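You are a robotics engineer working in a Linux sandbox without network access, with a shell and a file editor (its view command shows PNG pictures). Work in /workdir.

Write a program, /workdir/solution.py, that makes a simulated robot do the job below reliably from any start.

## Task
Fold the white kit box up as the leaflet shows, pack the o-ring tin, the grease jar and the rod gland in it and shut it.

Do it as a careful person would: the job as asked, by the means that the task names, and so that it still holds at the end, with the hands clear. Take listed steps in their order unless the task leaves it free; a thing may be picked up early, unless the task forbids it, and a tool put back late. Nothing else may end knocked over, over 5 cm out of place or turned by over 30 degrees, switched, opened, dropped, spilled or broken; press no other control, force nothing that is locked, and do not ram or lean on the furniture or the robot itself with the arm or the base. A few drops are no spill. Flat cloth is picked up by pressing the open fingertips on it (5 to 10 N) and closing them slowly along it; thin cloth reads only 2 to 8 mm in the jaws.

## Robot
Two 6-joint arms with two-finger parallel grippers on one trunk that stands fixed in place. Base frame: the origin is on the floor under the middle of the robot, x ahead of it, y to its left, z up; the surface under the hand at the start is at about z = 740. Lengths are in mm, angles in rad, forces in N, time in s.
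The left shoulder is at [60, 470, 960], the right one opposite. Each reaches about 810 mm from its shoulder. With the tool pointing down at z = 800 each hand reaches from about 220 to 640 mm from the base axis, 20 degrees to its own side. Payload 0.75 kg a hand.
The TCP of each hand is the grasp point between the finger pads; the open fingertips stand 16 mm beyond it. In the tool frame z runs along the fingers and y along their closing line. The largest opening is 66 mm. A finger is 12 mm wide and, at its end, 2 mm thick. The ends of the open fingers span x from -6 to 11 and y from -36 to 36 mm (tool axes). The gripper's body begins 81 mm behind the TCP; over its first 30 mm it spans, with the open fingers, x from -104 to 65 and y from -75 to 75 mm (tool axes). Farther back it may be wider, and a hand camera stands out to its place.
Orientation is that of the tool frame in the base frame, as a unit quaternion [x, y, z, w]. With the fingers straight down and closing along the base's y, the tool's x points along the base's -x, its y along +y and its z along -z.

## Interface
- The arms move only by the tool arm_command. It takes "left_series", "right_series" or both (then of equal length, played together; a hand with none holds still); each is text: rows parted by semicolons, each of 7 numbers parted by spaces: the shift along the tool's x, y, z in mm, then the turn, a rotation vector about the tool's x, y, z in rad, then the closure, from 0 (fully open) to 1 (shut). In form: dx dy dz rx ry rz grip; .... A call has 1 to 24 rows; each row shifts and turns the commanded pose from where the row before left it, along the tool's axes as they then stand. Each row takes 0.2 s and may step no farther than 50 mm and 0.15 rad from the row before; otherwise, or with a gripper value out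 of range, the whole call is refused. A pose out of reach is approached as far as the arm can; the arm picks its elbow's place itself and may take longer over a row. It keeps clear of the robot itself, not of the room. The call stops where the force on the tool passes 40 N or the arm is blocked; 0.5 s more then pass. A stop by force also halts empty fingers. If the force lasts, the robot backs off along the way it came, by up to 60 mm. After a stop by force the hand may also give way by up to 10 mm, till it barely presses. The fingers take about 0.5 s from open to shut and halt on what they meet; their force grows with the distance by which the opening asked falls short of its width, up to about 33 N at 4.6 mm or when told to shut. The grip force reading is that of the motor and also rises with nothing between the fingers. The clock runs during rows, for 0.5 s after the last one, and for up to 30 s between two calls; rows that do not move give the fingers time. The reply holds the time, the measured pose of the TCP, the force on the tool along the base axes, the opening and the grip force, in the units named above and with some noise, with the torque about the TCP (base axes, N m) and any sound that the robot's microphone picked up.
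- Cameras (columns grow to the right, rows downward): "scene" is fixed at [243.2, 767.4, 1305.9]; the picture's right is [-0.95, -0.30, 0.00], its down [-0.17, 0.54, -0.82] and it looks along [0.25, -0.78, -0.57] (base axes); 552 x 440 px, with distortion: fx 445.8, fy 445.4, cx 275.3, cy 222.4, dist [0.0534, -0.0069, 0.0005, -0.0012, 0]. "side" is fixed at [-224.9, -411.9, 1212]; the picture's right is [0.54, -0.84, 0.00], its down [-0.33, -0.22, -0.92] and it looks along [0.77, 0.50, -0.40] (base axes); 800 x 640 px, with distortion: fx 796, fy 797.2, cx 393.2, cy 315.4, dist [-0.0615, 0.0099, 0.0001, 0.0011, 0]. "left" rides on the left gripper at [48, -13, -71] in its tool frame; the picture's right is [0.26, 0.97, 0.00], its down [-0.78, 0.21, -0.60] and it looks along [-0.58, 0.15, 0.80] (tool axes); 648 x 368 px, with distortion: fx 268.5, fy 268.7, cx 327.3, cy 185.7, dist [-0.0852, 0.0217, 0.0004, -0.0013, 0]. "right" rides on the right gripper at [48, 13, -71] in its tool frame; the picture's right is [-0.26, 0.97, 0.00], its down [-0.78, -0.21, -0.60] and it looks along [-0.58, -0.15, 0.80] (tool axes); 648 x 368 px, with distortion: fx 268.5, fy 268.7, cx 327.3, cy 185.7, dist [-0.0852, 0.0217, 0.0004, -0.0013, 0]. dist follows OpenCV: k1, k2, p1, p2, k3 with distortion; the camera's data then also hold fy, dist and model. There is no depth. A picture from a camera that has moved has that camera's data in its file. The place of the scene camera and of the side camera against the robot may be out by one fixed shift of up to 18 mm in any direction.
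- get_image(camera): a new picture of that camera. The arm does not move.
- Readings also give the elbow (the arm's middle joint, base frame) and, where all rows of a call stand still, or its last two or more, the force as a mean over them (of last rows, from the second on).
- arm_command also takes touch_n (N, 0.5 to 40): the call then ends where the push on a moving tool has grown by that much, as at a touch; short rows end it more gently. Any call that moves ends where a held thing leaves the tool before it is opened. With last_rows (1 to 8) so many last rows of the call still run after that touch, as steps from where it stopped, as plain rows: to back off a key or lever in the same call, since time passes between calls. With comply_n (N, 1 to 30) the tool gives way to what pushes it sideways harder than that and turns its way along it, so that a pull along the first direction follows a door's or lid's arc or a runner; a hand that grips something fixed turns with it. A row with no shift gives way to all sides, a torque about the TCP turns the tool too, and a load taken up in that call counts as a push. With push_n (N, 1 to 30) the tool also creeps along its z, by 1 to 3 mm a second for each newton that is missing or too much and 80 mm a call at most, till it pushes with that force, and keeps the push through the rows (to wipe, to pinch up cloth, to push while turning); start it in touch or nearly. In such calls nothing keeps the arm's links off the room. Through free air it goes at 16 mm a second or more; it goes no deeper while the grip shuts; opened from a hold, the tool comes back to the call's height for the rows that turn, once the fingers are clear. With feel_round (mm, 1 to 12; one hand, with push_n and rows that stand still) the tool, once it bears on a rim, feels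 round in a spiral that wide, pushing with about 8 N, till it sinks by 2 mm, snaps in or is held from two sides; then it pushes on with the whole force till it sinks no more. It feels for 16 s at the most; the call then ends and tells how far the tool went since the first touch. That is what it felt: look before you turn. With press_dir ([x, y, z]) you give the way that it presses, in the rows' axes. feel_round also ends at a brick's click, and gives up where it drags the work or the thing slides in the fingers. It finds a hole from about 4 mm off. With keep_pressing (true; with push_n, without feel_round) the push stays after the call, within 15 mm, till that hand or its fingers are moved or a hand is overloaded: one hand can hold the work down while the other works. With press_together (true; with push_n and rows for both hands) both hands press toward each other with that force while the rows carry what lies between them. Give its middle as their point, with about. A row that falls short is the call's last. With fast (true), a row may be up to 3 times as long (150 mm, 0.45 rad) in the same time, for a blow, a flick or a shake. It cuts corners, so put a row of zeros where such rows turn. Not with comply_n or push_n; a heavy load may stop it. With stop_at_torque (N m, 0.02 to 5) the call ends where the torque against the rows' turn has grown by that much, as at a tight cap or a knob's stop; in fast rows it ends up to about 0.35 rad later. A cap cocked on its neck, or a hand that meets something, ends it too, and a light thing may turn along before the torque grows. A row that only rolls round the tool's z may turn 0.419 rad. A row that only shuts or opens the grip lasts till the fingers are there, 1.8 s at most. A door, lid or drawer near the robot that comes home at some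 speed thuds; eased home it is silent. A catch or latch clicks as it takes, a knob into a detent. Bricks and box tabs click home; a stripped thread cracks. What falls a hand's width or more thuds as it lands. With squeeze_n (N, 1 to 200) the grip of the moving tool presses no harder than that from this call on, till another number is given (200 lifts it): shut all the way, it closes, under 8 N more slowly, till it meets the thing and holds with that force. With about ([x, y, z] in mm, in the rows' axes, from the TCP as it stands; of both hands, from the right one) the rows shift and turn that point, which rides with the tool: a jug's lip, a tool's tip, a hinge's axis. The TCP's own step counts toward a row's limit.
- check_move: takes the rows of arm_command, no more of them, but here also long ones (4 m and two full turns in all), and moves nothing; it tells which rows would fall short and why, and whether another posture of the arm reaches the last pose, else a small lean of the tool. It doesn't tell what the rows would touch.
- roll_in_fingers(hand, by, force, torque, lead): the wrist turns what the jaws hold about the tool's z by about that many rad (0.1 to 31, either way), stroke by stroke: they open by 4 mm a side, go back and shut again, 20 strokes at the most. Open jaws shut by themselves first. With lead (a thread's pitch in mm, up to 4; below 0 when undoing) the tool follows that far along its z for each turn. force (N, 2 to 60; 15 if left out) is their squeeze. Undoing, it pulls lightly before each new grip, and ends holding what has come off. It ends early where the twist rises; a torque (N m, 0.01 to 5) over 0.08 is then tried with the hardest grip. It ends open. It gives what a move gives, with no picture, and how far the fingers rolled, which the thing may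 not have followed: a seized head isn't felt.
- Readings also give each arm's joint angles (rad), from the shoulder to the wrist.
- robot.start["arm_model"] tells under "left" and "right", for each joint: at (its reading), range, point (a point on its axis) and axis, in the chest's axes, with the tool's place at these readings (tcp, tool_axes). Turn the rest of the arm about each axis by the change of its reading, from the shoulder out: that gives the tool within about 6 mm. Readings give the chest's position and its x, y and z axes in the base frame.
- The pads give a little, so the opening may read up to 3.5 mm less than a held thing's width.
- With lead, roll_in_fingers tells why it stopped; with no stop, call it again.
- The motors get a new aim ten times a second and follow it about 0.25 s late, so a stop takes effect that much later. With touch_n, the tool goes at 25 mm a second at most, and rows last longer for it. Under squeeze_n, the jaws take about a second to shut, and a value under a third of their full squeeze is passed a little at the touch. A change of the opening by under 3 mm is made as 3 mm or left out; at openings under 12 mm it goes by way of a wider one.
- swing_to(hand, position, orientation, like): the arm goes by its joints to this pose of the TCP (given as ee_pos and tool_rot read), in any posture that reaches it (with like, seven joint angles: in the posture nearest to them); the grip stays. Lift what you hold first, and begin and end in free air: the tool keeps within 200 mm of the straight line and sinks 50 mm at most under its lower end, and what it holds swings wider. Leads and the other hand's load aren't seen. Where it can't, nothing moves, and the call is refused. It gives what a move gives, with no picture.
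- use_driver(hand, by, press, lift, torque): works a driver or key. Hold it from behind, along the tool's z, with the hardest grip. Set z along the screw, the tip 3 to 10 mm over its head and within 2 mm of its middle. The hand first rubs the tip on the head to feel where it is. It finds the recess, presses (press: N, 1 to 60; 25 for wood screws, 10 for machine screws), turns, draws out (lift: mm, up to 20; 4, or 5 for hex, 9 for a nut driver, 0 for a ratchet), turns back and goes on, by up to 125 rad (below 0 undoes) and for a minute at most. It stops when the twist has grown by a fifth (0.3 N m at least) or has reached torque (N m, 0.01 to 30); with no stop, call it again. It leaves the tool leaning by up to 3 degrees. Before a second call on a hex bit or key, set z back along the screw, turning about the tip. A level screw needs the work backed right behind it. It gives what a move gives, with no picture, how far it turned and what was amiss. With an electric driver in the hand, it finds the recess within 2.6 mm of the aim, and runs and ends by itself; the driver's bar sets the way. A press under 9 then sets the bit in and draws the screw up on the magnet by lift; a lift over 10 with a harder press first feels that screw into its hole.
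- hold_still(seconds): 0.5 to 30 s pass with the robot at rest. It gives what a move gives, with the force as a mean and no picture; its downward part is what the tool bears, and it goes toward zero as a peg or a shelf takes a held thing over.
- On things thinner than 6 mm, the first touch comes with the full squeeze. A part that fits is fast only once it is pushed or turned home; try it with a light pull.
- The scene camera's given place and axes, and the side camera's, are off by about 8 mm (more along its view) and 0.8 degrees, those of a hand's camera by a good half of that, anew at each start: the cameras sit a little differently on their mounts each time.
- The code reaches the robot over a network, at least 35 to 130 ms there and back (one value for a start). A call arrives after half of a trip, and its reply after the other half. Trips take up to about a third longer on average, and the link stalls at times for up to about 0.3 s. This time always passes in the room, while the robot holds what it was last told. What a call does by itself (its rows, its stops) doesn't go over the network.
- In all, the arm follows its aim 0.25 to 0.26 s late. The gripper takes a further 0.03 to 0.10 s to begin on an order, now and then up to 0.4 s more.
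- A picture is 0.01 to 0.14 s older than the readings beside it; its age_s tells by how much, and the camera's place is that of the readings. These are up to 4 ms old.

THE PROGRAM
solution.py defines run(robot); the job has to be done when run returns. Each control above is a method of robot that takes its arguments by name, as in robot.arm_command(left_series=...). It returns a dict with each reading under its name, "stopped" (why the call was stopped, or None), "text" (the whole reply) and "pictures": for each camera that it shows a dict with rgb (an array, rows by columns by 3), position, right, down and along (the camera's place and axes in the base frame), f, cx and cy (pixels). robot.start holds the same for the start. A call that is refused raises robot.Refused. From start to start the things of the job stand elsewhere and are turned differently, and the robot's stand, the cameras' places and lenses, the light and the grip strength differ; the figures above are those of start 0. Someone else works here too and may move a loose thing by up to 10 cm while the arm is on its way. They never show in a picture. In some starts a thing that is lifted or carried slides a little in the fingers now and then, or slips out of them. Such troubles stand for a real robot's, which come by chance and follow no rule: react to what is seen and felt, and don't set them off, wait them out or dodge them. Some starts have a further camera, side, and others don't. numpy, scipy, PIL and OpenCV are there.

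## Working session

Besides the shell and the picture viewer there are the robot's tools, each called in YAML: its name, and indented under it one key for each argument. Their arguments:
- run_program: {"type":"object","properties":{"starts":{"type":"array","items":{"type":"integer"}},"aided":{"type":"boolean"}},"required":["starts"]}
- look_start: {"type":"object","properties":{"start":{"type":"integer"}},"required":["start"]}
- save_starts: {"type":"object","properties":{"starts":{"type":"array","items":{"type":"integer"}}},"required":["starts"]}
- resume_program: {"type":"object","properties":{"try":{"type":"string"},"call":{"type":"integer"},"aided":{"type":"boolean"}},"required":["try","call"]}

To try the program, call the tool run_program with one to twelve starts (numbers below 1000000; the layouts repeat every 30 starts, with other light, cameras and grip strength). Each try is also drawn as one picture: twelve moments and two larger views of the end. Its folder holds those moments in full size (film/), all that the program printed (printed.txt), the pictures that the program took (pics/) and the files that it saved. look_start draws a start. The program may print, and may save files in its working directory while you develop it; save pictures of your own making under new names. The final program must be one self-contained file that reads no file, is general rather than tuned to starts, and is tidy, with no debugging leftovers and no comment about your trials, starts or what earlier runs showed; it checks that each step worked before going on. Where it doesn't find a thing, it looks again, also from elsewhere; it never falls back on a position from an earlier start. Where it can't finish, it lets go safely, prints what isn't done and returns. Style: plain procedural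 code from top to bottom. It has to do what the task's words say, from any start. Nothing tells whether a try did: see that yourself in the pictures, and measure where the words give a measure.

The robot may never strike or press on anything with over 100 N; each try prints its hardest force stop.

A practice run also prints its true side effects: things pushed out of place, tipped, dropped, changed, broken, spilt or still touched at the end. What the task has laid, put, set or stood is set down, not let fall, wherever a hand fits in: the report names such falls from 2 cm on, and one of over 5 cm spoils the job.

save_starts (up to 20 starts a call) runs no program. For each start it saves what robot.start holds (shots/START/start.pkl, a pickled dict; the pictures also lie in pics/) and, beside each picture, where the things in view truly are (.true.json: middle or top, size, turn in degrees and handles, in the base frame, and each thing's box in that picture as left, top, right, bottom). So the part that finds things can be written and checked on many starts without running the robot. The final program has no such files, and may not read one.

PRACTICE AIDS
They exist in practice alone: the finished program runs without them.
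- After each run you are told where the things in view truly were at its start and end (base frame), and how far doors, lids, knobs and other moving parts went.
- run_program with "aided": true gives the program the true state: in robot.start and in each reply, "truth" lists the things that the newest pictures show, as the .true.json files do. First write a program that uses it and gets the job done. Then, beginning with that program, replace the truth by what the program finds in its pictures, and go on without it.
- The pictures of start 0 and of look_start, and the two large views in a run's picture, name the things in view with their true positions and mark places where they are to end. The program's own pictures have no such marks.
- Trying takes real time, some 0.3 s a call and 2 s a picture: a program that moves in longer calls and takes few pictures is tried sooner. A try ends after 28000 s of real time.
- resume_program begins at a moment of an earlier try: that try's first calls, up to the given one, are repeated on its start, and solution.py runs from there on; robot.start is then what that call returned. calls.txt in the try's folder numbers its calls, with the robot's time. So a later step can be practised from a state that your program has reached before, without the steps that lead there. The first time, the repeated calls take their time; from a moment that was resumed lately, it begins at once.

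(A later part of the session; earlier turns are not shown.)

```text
truly, at the end (base frame, mm): white kit box middle [366.0, -14.0, 741.0], turned -16.0 degrees; o-ring tin middle [315.0, -10.0, 754.0], turned 64.0 degrees; white kit box inside top [366.0, -12.0, 743.0], turned -16.0 degrees; grease jar middle [371.0, -2.0, 755.0], turned -36.0 degrees; rod gland middle [414.0, -37.0, 754.0], turned 58.0 degrees; white kit box wall top middle [343.0, -94.0, 795.0], turned to 84.8 degrees (shut 90.0, open 0.0); white kit box front wall middle [342.0, -98.0, 768.0], turned to 89.5 degrees (shut 90.0, open 0.0); white kit box inner wall middle [344.0, -91.0, 769.0], turned to 94.4 degrees (shut 90.0, open 0.0); white kit box left front ear middle [279.0, -76.0, 768.0], turned to 89.6 degrees (shut 90.0, open 0.0); white kit box lid flap middle [345.0, -87.0, 766.0], turned to 87.9 degrees (shut 90.0, open 0.0); white kit box right front ear middle [408.0, -112.0, 768.0], turned to 89.6 degrees (shut 90.0, open 0.0); white kit box lid middle [367.0, -9.0, 791.0], turned to 92.3 degrees (shut 90.0, open 0.0); white kit box left lid wing middle [277.0, 13.0, 771.0], turned to 89.4 degrees (shut 90.0, open 0.0); white kit box left side middle [273.0, 12.0, 768.0], turned to 90.3 degrees (shut 90.0, open 0.0); white kit box right lid wing middle [456.0, -36.0, 771.0], turned to 88.1 degrees (shut 90.0, open 0.0); white kit box right side middle [459.0, -40.0, 768.0], turned to 90.0 degrees (shut 90.0, open 0.0)
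truly, parts that move: white kit box left front ear turns from 90 (shut) to 0 (open) degrees: -0 at the start, -69.3 to 156.7 on the way, 89.6 at the end; white kit box left side turns from 90 (shut) to 0 (open) degrees: 0 at the start, 0 to 158.4 on the way, 90.3 at the end; white kit box inner wall turns from 90 (shut) to 0 (open) degrees: -0 at the start, -0 to 109.2 on the way, 94.4 at the end; white kit box front wall turns from 90 (shut) to 0 (open) degrees: -0 at the start, -0.1 to 90.5 on the way, 89.5 at the end; white kit box wall top turns from 90 (shut) to 0 (open) degrees: -0 at the start, -0.1 to 98.2 on the way, 84.8 at the end; white kit box left back ear turns from 90 (shut) to 0 (open) degrees: 0 at the start, -69.3 to 156.1 on the way, 90 at the end; white kit box back wall turns from 90 (shut) to 0 (open) degrees: -0 at the start, -2.5 to 90.5 on the way, 89.9 at the end; white kit box right front ear turns from 90 (shut) to 0 (open) degrees: -0 at the start, -65.9 to 156.1 on the way, 89.6 at the end
making room for the blank: the jaws missed the o-ring tin; trying again
The box is folded, packed and shut.

start 1046: the program ran to its end; ended at 1128 s after 563 calls; force stops 0; side effects: none; picture: runs/098_start1046/film.png
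truly, at the start (base frame, mm): white kit box middle [388.0, 42.0, 741.0], turned -6.0 degrees; o-ring tin middle [306.0, -241.0, 751.0], turned -98.0 degrees; white kit box inside top [388.0, 44.0, 743.0], turned -6.0 degrees; grease jar middle [536.0, -163.0, 752.0], turned 99.0 degrees; rod gland middle [406.0, -210.0, 751.0], turned -26.0 degrees; white kit box left side middle [265.0, 54.0, 741.0], turned to 0.0 degrees (shut 90.0, open 0.0); white kit box back wall middle [399.0, 155.0, 741.0], turned to -0.0 degrees (shut 90.0, open 0.0); white kit box left back ear middle [276.0, 166.0, 741.0], turned to 0.0 degrees (shut 90.0, open 0.0); white kit box front wall middle [377.0, -70.0, 741.0], turned to -0.0 degrees (shut 90.0, open 0.0); white kit box inner wall middle [371.0, -129.0, 741.0], turned to -0.0 degrees (shut 90.0, open 0.0); white kit box left front ear middle [255.0, -58.0, 741.0], turned to -0.0 degrees (shut 90.0, open 0.0); white kit box right side middle [511.0, 30.0, 741.0], turned to 0.0 degrees (shut 90.0, open 0.0); white kit box wall top middle [374.0, -100.0, 741.0], turned to -0.0 degrees (shut 90.0, open 0.0); white kit box right back ear middle [521.0, 142.0, 741.0], turned to 0.0 degrees (shut 90.0, open 0.0); white kit box lid middle [410.0, 263.0, 741.0], turned to 0.0 degrees (shut 90.0, open 0.0); white kit box left lid wing middle [298.0, 277.0, 741.0], turned to 0.0 degrees (shut 90.0, open 0.0)
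truly, at the end (base frame, mm): white kit box middle [367.0, -12.0, 741.0], turned -15.0 degrees; o-ring tin middle [317.0, -7.0, 754.0], turned -155.0 degrees; white kit box inside top [367.0, -11.0, 743.0], turned -15.0 degrees; grease jar middle [375.0, -1.0, 755.0], turned 51.0 degrees; rod gland middle [416.0, -35.0, 754.0], turned -79.0 degrees; white kit box wall top middle [345.0, -93.0, 795.0], turned to 85.8 degrees (shut 90.0, open 0.0); white kit box front wall middle [344.0, -96.0, 768.0], turned to 89.5 degrees (shut 90.0, open 0.0); white kit box lid flap middle [347.0, -85.0, 772.0], turned to 87.2 degrees (shut 90.0, open 0.0); white kit box inner wall middle [346.0, -89.0, 769.0], turned to 93.4 degrees (shut 90.0, open 0.0); white kit box left front ear middle [280.0, -75.0, 768.0], turned to 89.6 degrees (shut 90.0, open 0.0); white kit box right front ear middle [410.0, -111.0, 768.0], turned to 89.6 degrees (shut 90.0, open 0.0); white kit box lid middle [369.0, -6.0, 794.0], turned to 92.6 degrees (shut 90.0, open 0.0); white kit box left lid wing middle [279.0, 15.0, 774.0], turned to 89.9 degrees (shut 90.0, open 0.0); white kit box left side middle [274.0, 13.0, 768.0], turned to 90.0 degrees (shut 90.0, open 0.0); white kit box right lid wing middle [457.0, -33.0, 774.0], turned to 88.1 degrees (shut 90.0, open 0.0); white kit box right side middle [460.0, -38.0, 768.0], turned to 90.0 degrees (shut 90.0, open 0.0)
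truly, parts that move: white kit box left side turns from 90 (shut) to 0 (open) degrees: 0 at the start, 0 to 159.3 on the way, 90 at the end; white kit box back wall turns from 90 (shut) to 0 (open) degrees: -0 at the start, -2 to 90.5 on the way, 87.6 at the end; white kit box left back ear turns from 90 (shut) to 0 (open) degrees: 0 at the start, -72.3 to 157 on the way, 89.5 at the end; white kit box front wall turns from 90 (shut) to 0 (open) degrees: -0 at the start, -0.1 to 90.5 on the way, 89.5 at the end; white kit box inner wall turns from 90 (shut) to 0 (open) degrees: -0 at the start, -0 to 109.5 on the way, 93.4 at the end; white kit box left front ear turns from 90 (shut) to 0 (open) degrees: -0 at the start, -72.4 to 156.6 on the way, 89.6 at the end; white kit box right side turns from 90 (shut) to 0 (open) degrees: 0 at the start, 0 to 158.8 on the way, 90 at the end; white kit box wall top turns from 90 (shut) to 0 (open) degrees: -0 at the start, -0.2 to 97.8 on the way, 85.8 at the end
The box is folded, packed and shut.

start 1047: the program ran to its end; ended at 1171 s after 585 calls; force stops 0; side effects: none; picture: runs/098_start1047/film.png
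truly, at the start (base frame, mm): white kit box middle [435.0, 185.0, 741.0], turned 23.0 degrees; o-ring tin middle [516.0, -78.0, 751.0], turned -131.0 degrees; white kit box inside top [434.0, 186.0, 743.0], turned 23.0 degrees; grease jar middle [343.0, -143.0, 752.0], turned 161.0 degrees; rod gland middle [418.0, -72.0, 751.0], turned -53.0 degrees; white kit box left side middle [321.0, 137.0, 741.0], turned to 0.0 degrees (shut 90.0, open 0.0); white kit box back wall middle [391.0, 289.0, 741.0], turned to -0.0 degrees (shut 90.0, open 0.0); white kit box left back ear middle [278.0, 241.0, 741.0], turned to 0.0 degrees (shut 90.0, open 0.0); white kit box front wall middle [478.0, 80.0, 741.0], turned to -0.0 degrees (shut 90.0, open 0.0); white kit box left front ear middle [365.0, 33.0, 741.0], turned to -0.0 degrees (shut 90.0, open 0.0); white kit box wall top middle [490.0, 52.0, 741.0], turned to -0.0 degrees (shut 90.0, open 0.0); white kit box right side middle [549.0, 232.0, 741.0], turned to 0.0 degrees (shut 90.0, open 0.0); white kit box inner wall middle [501.0, 25.0, 741.0], turned to -0.0 degrees (shut 90.0, open 0.0); white kit box right back ear middle [505.0, 336.0, 741.0], turned to 0.0 degrees (shut 90.0, open 0.0); white kit box lid middle [350.0, 389.0, 741.0], turned to 0.0 degrees (shut 90.0, open 0.0); white kit box left lid wing middle [244.0, 349.0, 741.0], turned to 0.0 degrees (shut 90.0, open 0.0)
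truly, at the end (base frame, mm): white kit box middle [360.0, -13.0, 741.0], turned -15.0 degrees; o-ring tin middle [313.0, -10.0, 754.0], turned 174.0 degrees; white kit box inside top [361.0, -11.0, 743.0], turned -15.0 degrees; grease jar middle [368.0, -1.0, 755.0], turned 97.0 degrees; rod gland middle [408.0, -36.0, 754.0], turned -116.0 degrees; white kit box wall top middle [339.0, -93.0, 795.0], turned to 84.7 degrees (shut 90.0, open 0.0); white kit box front wall middle [338.0, -97.0, 768.0], turned to 89.5 degrees (shut 90.0, open 0.0); white kit box lid flap middle [341.0, -85.0, 773.0], turned to 87.6 degrees (shut 90.0, open 0.0); white kit box inner wall middle [340.0, -90.0, 769.0], turned to 94.5 degrees (shut 90.0, open 0.0); white kit box left front ear middle [274.0, -76.0, 768.0], turned to 89.6 degrees (shut 90.0, open 0.0); white kit box right front ear middle [404.0, -111.0, 768.0], turned to 89.6 degrees (shut 90.0, open 0.0); white kit box lid middle [362.0, -6.0, 795.0], turned to 92.1 degrees (shut 90.0, open 0.0); white kit box left lid wing middle [272.0, 15.0, 774.0], turned to 89.2 degrees (shut 90.0, open 0.0); white kit box left side middle [267.0, 12.0, 768.0], turned to 90.2 degrees (shut 90.0, open 0.0); white kit box right lid wing middle [451.0, -33.0, 774.0], turned to 88.1 degrees (shut 90.0, open 0.0); white kit box right side middle [454.0, -38.0, 768.0], turned to 89.9 degrees (shut 90.0, open 0.0)
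truly, parts that move: white kit box left side turns from 90 (shut) to 0 (open) degrees: 0 at the start, 0 to 151.2 on the way, 90.2 at the end; white kit box back wall turns from 90 (shut) to 0 (open) degrees: -0 at the start, -2.5 to 90.5 on the way, 87.6 at the end; white kit box left back ear turns from 90 (shut) to 0 (open) degrees: 0 at the start, -44.4 to 156.6 on the way, 89.5 at the end; white kit box front wall turns from 90 (shut) to 0 (open) degrees: -0 at the start, -0.1 to 90.5 on the way, 89.5 at the end; white kit box left front ear turns from 90 (shut) to 0 (open) degrees: -0 at the start, -44.5 to 157.1 on the way, 89.6 at the end; white kit box wall top turns from 90 (shut) to 0 (open) degrees: -0 at the start, -0.1 to 98.1 on the way, 84.7 at the end; white kit box right side turns from 90 (shut) to 0 (open) degrees: 0 at the start, 0 to 159.4 on the way, 89.9 at the end; white kit box inner wall turns from 90 (shut) to 0 (open) degrees: -0 at the start, -0 to 109.6 on the way, 94.5 at the end
The box is folded, packed and shut.

start 1048: the program ran to its end; ended at 1209 s after 604 calls; force stops 1, the hardest at 40 N; side effects: none; picture: runs/098_start1048/film.png
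truly, at the start (base frame, mm): white kit box middle [376.0, 179.0, 741.0], turned -16.0 degrees; o-ring tin middle [583.0, -236.0, 751.0], turned 136.0 degrees; white kit box inside top [377.0, 181.0, 743.0], turned -16.0 degrees; grease jar middle [330.0, -132.0, 752.0], turned 8.0 degrees; rod gland middle [436.0, -209.0, 751.0], turned -32.0 degrees; white kit box inner wall middle [329.0, 13.0, 741.0], turned to -0.0 degrees (shut 90.0, open 0.0); white kit box right front ear middle [464.0, 37.0, 741.0], turned to -0.0 degrees (shut 90.0, open 0.0); white kit box wall top middle [337.0, 41.0, 741.0], turned to -0.0 degrees (shut 90.0, open 0.0); white kit box front wall middle [345.0, 70.0, 741.0], turned to -0.0 degrees (shut 90.0, open 0.0); white kit box left front ear middle [227.0, 104.0, 741.0], turned to -0.0 degrees (shut 90.0, open 0.0); white kit box left side middle [258.0, 213.0, 741.0], turned to 0.0 degrees (shut 90.0, open 0.0); white kit box right side middle [495.0, 146.0, 741.0], turned to 0.0 degrees (shut 90.0, open 0.0); white kit box back wall middle [407.0, 288.0, 741.0], turned to -0.0 degrees (shut 90.0, open 0.0); white kit box left back ear middle [288.0, 321.0, 741.0], turned to 0.0 degrees (shut 90.0, open 0.0); white kit box right back ear middle [525.0, 254.0, 741.0], turned to 0.0 degrees (shut 90.0, open 0.0); white kit box lid middle [436.0, 392.0, 741.0], turned to 0.0 degrees (shut 90.0, open 0.0)
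truly, at the end (base frame, mm): white kit box middle [374.0, -8.0, 741.0], turned -14.0 degrees; o-ring tin middle [324.0, -6.0, 754.0], turned 97.0 degrees; white kit box inside top [374.0, -7.0, 743.0], turned -14.0 degrees; grease jar middle [378.0, 5.0, 755.0], turned -59.0 degrees; rod gland middle [421.0, -29.0, 754.0], turned -82.0 degrees; white kit box wall top middle [353.0, -89.0, 795.0], turned to 84.3 degrees (shut 90.0, open 0.0); white kit box front wall middle [352.0, -92.0, 768.0], turned to 89.5 degrees (shut 90.0, open 0.0); white kit box lid flap middle [355.0, -81.0, 773.0], turned to 87.4 degrees (shut 90.0, open 0.0); white kit box inner wall middle [354.0, -85.0, 769.0], turned to 94.8 degrees (shut 90.0, open 0.0); white kit box left front ear middle [288.0, -72.0, 768.0], turned to 89.6 degrees (shut 90.0, open 0.0); white kit box right front ear middle [418.0, -106.0, 768.0], turned to 89.6 degrees (shut 90.0, open 0.0); white kit box lid middle [376.0, -1.0, 795.0], turned to 92.3 degrees (shut 90.0, open 0.0); white kit box left lid wing middle [285.0, 18.0, 774.0], turned to 89.3 degrees (shut 90.0, open 0.0); white kit box left side middle [280.0, 16.0, 768.0], turned to 89.8 degrees (shut 90.0, open 0.0); white kit box right lid wing middle [464.0, -28.0, 774.0], turned to 88.1 degrees (shut 90.0, open 0.0); white kit box right side middle [467.0, -32.0, 768.0], turned to 89.9 degrees (shut 90.0, open 0.0)
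truly, parts that move: white kit box inner wall turns from 90 (shut) to 0 (open) degrees: -0 at the start, -0 to 109.7 on the way, 94.8 at the end; white kit box right front ear turns from 90 (shut) to 0 (open) degrees: -0 at the start, -69.4 to 155.3 on the way, 89.6 at the end; white kit box wall top turns from 90 (shut) to 0 (open) degrees: -0 at the start, -0.2 to 97.5 on the way, 84.3 at the end; white kit box front wall turns from 90 (shut) to 0 (open) degrees: -0 at the start, -0.1 to 90.5 on the way, 89.5 at the end; white kit box left front ear turns from 90 (shut) to 0 (open) degrees: -0 at the start, -68.5 to 156.7 on the way, 89.6 at the end; white kit box left side turns from 90 (shut) to 0 (open) degrees: 0 at the start, 0 to 158.2 on the way, 89.8 at the end; white kit box right side turns from 90 (shut) to 0 (open) degrees: 0 at the start, 0 to 158.3 on the way, 89.9 at the end; white kit box back wall turns from 90 (shut) to 0 (open) degrees: -0 at the start, -2.5 to 90.5 on the way, 87.6 at the end
sliding the blank into reach: stopped in row 20 (left hand): the force on the tool passed its limit at 40 N (the readings are from after the stop); the commanded pose is now the measured one; trying again
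The box is folded, packed and shut.

start 1049: the program ran to its end; ended at 1189 s after 586 calls; force stops 0; side effects: none; picture: runs/098_start1049/film.png
truly, at the start (base frame, mm): white kit box middle [446.0, 116.0, 741.0], turned 23.0 degrees; o-ring tin middle [395.0, -137.0, 751.0], turned 165.0 degrees; white kit box inside top [445.0, 117.0, 743.0], turned 23.0 degrees; grease jar middle [577.0, -116.0, 752.0], turned 20.0 degrees; rod gland middle [554.0, -314.0, 751.0], turned 33.0 degrees; white kit box left front ear middle [377.0, -36.0, 741.0], turned to -0.0 degrees (shut 90.0, open 0.0); white kit box inner wall middle [514.0, -43.0, 741.0], turned to -0.0 degrees (shut 90.0, open 0.0); white kit box left side middle [333.0, 67.0, 741.0], turned to 0.0 degrees (shut 90.0, open 0.0); white kit box wall top middle [502.0, -16.0, 741.0], turned to -0.0 degrees (shut 90.0, open 0.0); white kit box front wall middle [491.0, 12.0, 741.0], turned to -0.0 degrees (shut 90.0, open 0.0); white kit box left back ear middle [288.0, 170.0, 741.0], turned to 0.0 degrees (shut 90.0, open 0.0); white kit box back wall middle [401.0, 220.0, 741.0], turned to -0.0 degrees (shut 90.0, open 0.0); white kit box left lid wing middle [253.0, 278.0, 741.0], turned to 0.0 degrees (shut 90.0, open 0.0); white kit box right front ear middle [603.0, 61.0, 741.0], turned to -0.0 degrees (shut 90.0, open 0.0); white kit box lid middle [358.0, 319.0, 741.0], turned to -0.0 degrees (shut 90.0, open 0.0); white kit box right side middle [559.0, 165.0, 741.0], turned to 0.0 degrees (shut 90.0, open 0.0)
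truly, at the end (base frame, mm): white kit box middle [361.0, -6.0, 741.0], turned -15.0 degrees; o-ring tin middle [311.0, -2.0, 754.0], turned 107.0 degrees; white kit box inside top [361.0, -5.0, 743.0], turned -15.0 degrees; grease jar middle [370.0, 5.0, 755.0], turned -29.0 degrees; rod gland middle [411.0, -30.0, 754.0], turned 2.0 degrees; white kit box wall top middle [340.0, -87.0, 795.0], turned to 85.1 degrees (shut 90.0, open 0.0); white kit box front wall middle [339.0, -90.0, 768.0], turned to 89.5 degrees (shut 90.0, open 0.0); white kit box lid flap middle [342.0, -79.0, 772.0], turned to 87.3 degrees (shut 90.0, open 0.0); white kit box inner wall middle [341.0, -83.0, 769.0], turned to 94.1 degrees (shut 90.0, open 0.0); white kit box left front ear middle [275.0, -70.0, 768.0], turned to 89.6 degrees (shut 90.0, open 0.0); white kit box right front ear middle [405.0, -104.0, 768.0], turned to 89.6 degrees (shut 90.0, open 0.0); white kit box lid middle [363.0, 1.0, 794.0], turned to 92.4 degrees (shut 90.0, open 0.0); white kit box left lid wing middle [273.0, 21.0, 774.0], turned to 88.8 degrees (shut 90.0, open 0.0); white kit box left side middle [268.0, 18.0, 768.0], turned to 90.1 degrees (shut 90.0, open 0.0); white kit box right lid wing middle [451.0, -26.0, 774.0], turned to 88.6 degrees (shut 90.0, open 0.0); white kit box right side middle [454.0, -31.0, 768.0], turned to 90.4 degrees (shut 90.0, open 0.0)
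truly, parts that move: white kit box left front ear turns from 90 (shut) to 0 (open) degrees: -0 at the start, -53.7 to 156.3 on the way, 89.6 at the end; white kit box inner wall turns from 90 (shut) to 0 (open) degrees: -0 at the start, -0 to 108.9 on the way, 94.1 at the end; white kit box left side turns from 90 (shut) to 0 (open) degrees: 0 at the start, 0 to 153.8 on the way, 90.1 at the end; white kit box wall top turns from 90 (shut) to 0 (open) degrees: -0 at the start, -0.1 to 97.7 on the way, 85.1 at the end; white kit box front wall turns from 90 (shut) to 0 (open) degrees: -0 at the start, -0.1 to 90.6 on the way, 89.5 at the end; white kit box left back ear turns from 90 (shut) to 0 (open) degrees: 0 at the start, -53.6 to 156.9 on the way, 89.5 at the end; white kit box back wall turns from 90 (shut) to 0 (open) degrees: -0 at the start, -2.1 to 90.5 on the way, 87.6 at the end; white kit box left lid wing turns from 90 (shut) to 0 (open) degrees: 0 at the start, 0 to 152.7 on the way, 88.8 at the end
The box is folded, packed and shut.
```

View /workdir/runs/098_start1045/film.png

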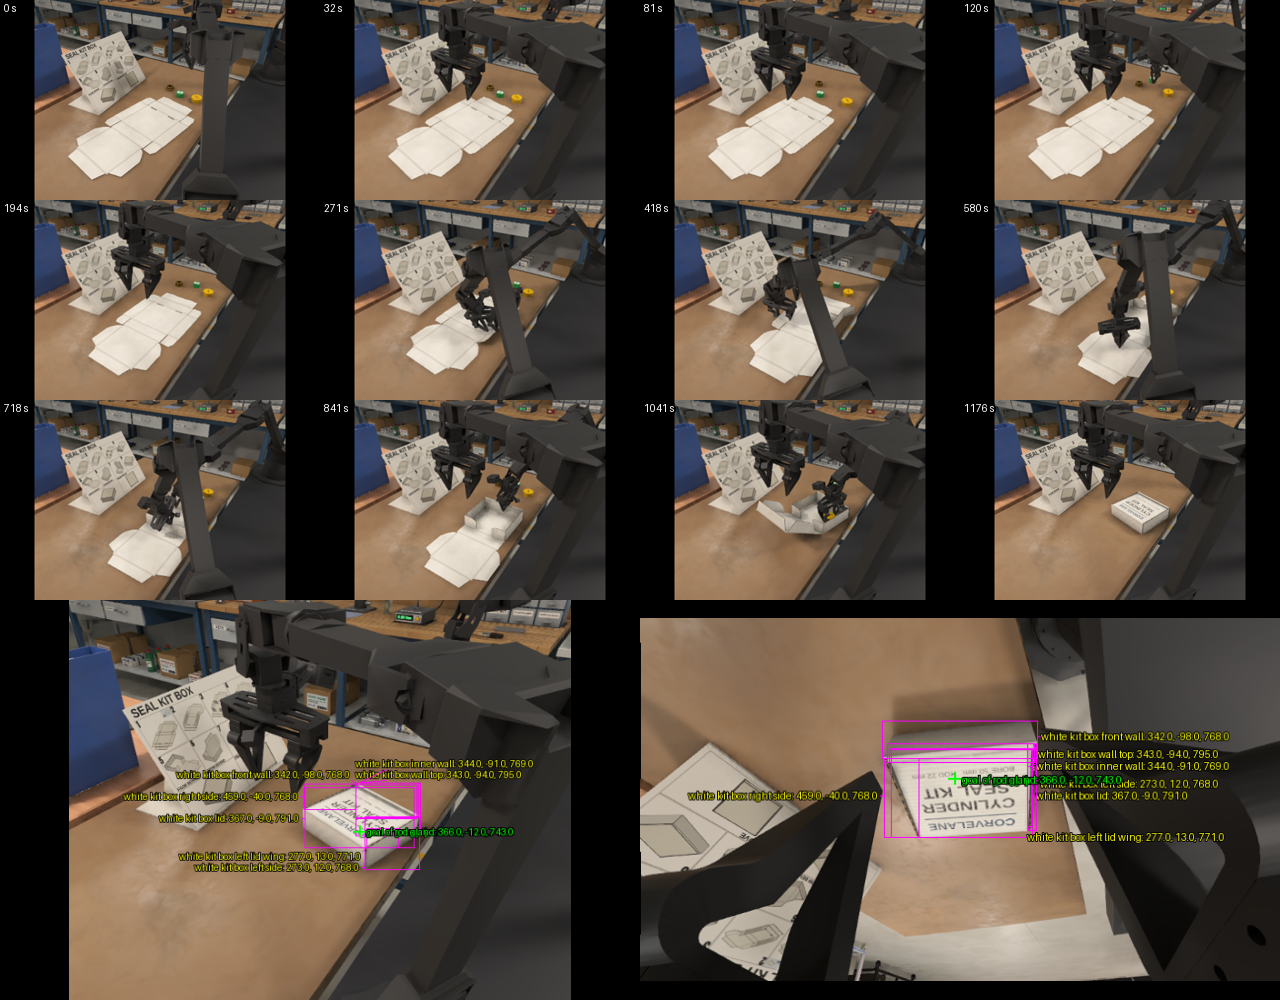

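```bash
cd /workdir && cmp solution.py w/final_a.py && echo same && python -m py_compile solution.py && wc -l solution.py && grep -nE "open\(|np\.load|pickle|imwrite|truth|\.save\(" solution.py; ls runs | grep -E "^09[678]" | tr '\n' ' '; echo; cat runs/098_start1045/printed.txt | tail -40
```

```text
same
1867 solution.py
096_start1020 096_start1021 096_start1022 096_start1023 096_start1024 096_start1025 096_start1026 096_start1027 096_start1028 096_start1029 097_start1030 097_start1031 097_start1032 097_start1033 097_start1034 097_start1035 097_start1036 097_start1037 097_start1038 097_start1039 098_start1040 098_start1041 098_start1042 098_start1043 098_start1044 098_start1045 098_start1046 098_start1047 098_start1048 098_start1049 
making room for the blank: the jaws missed the o-ring tin; trying again
The box is folded, packed and shut.
```

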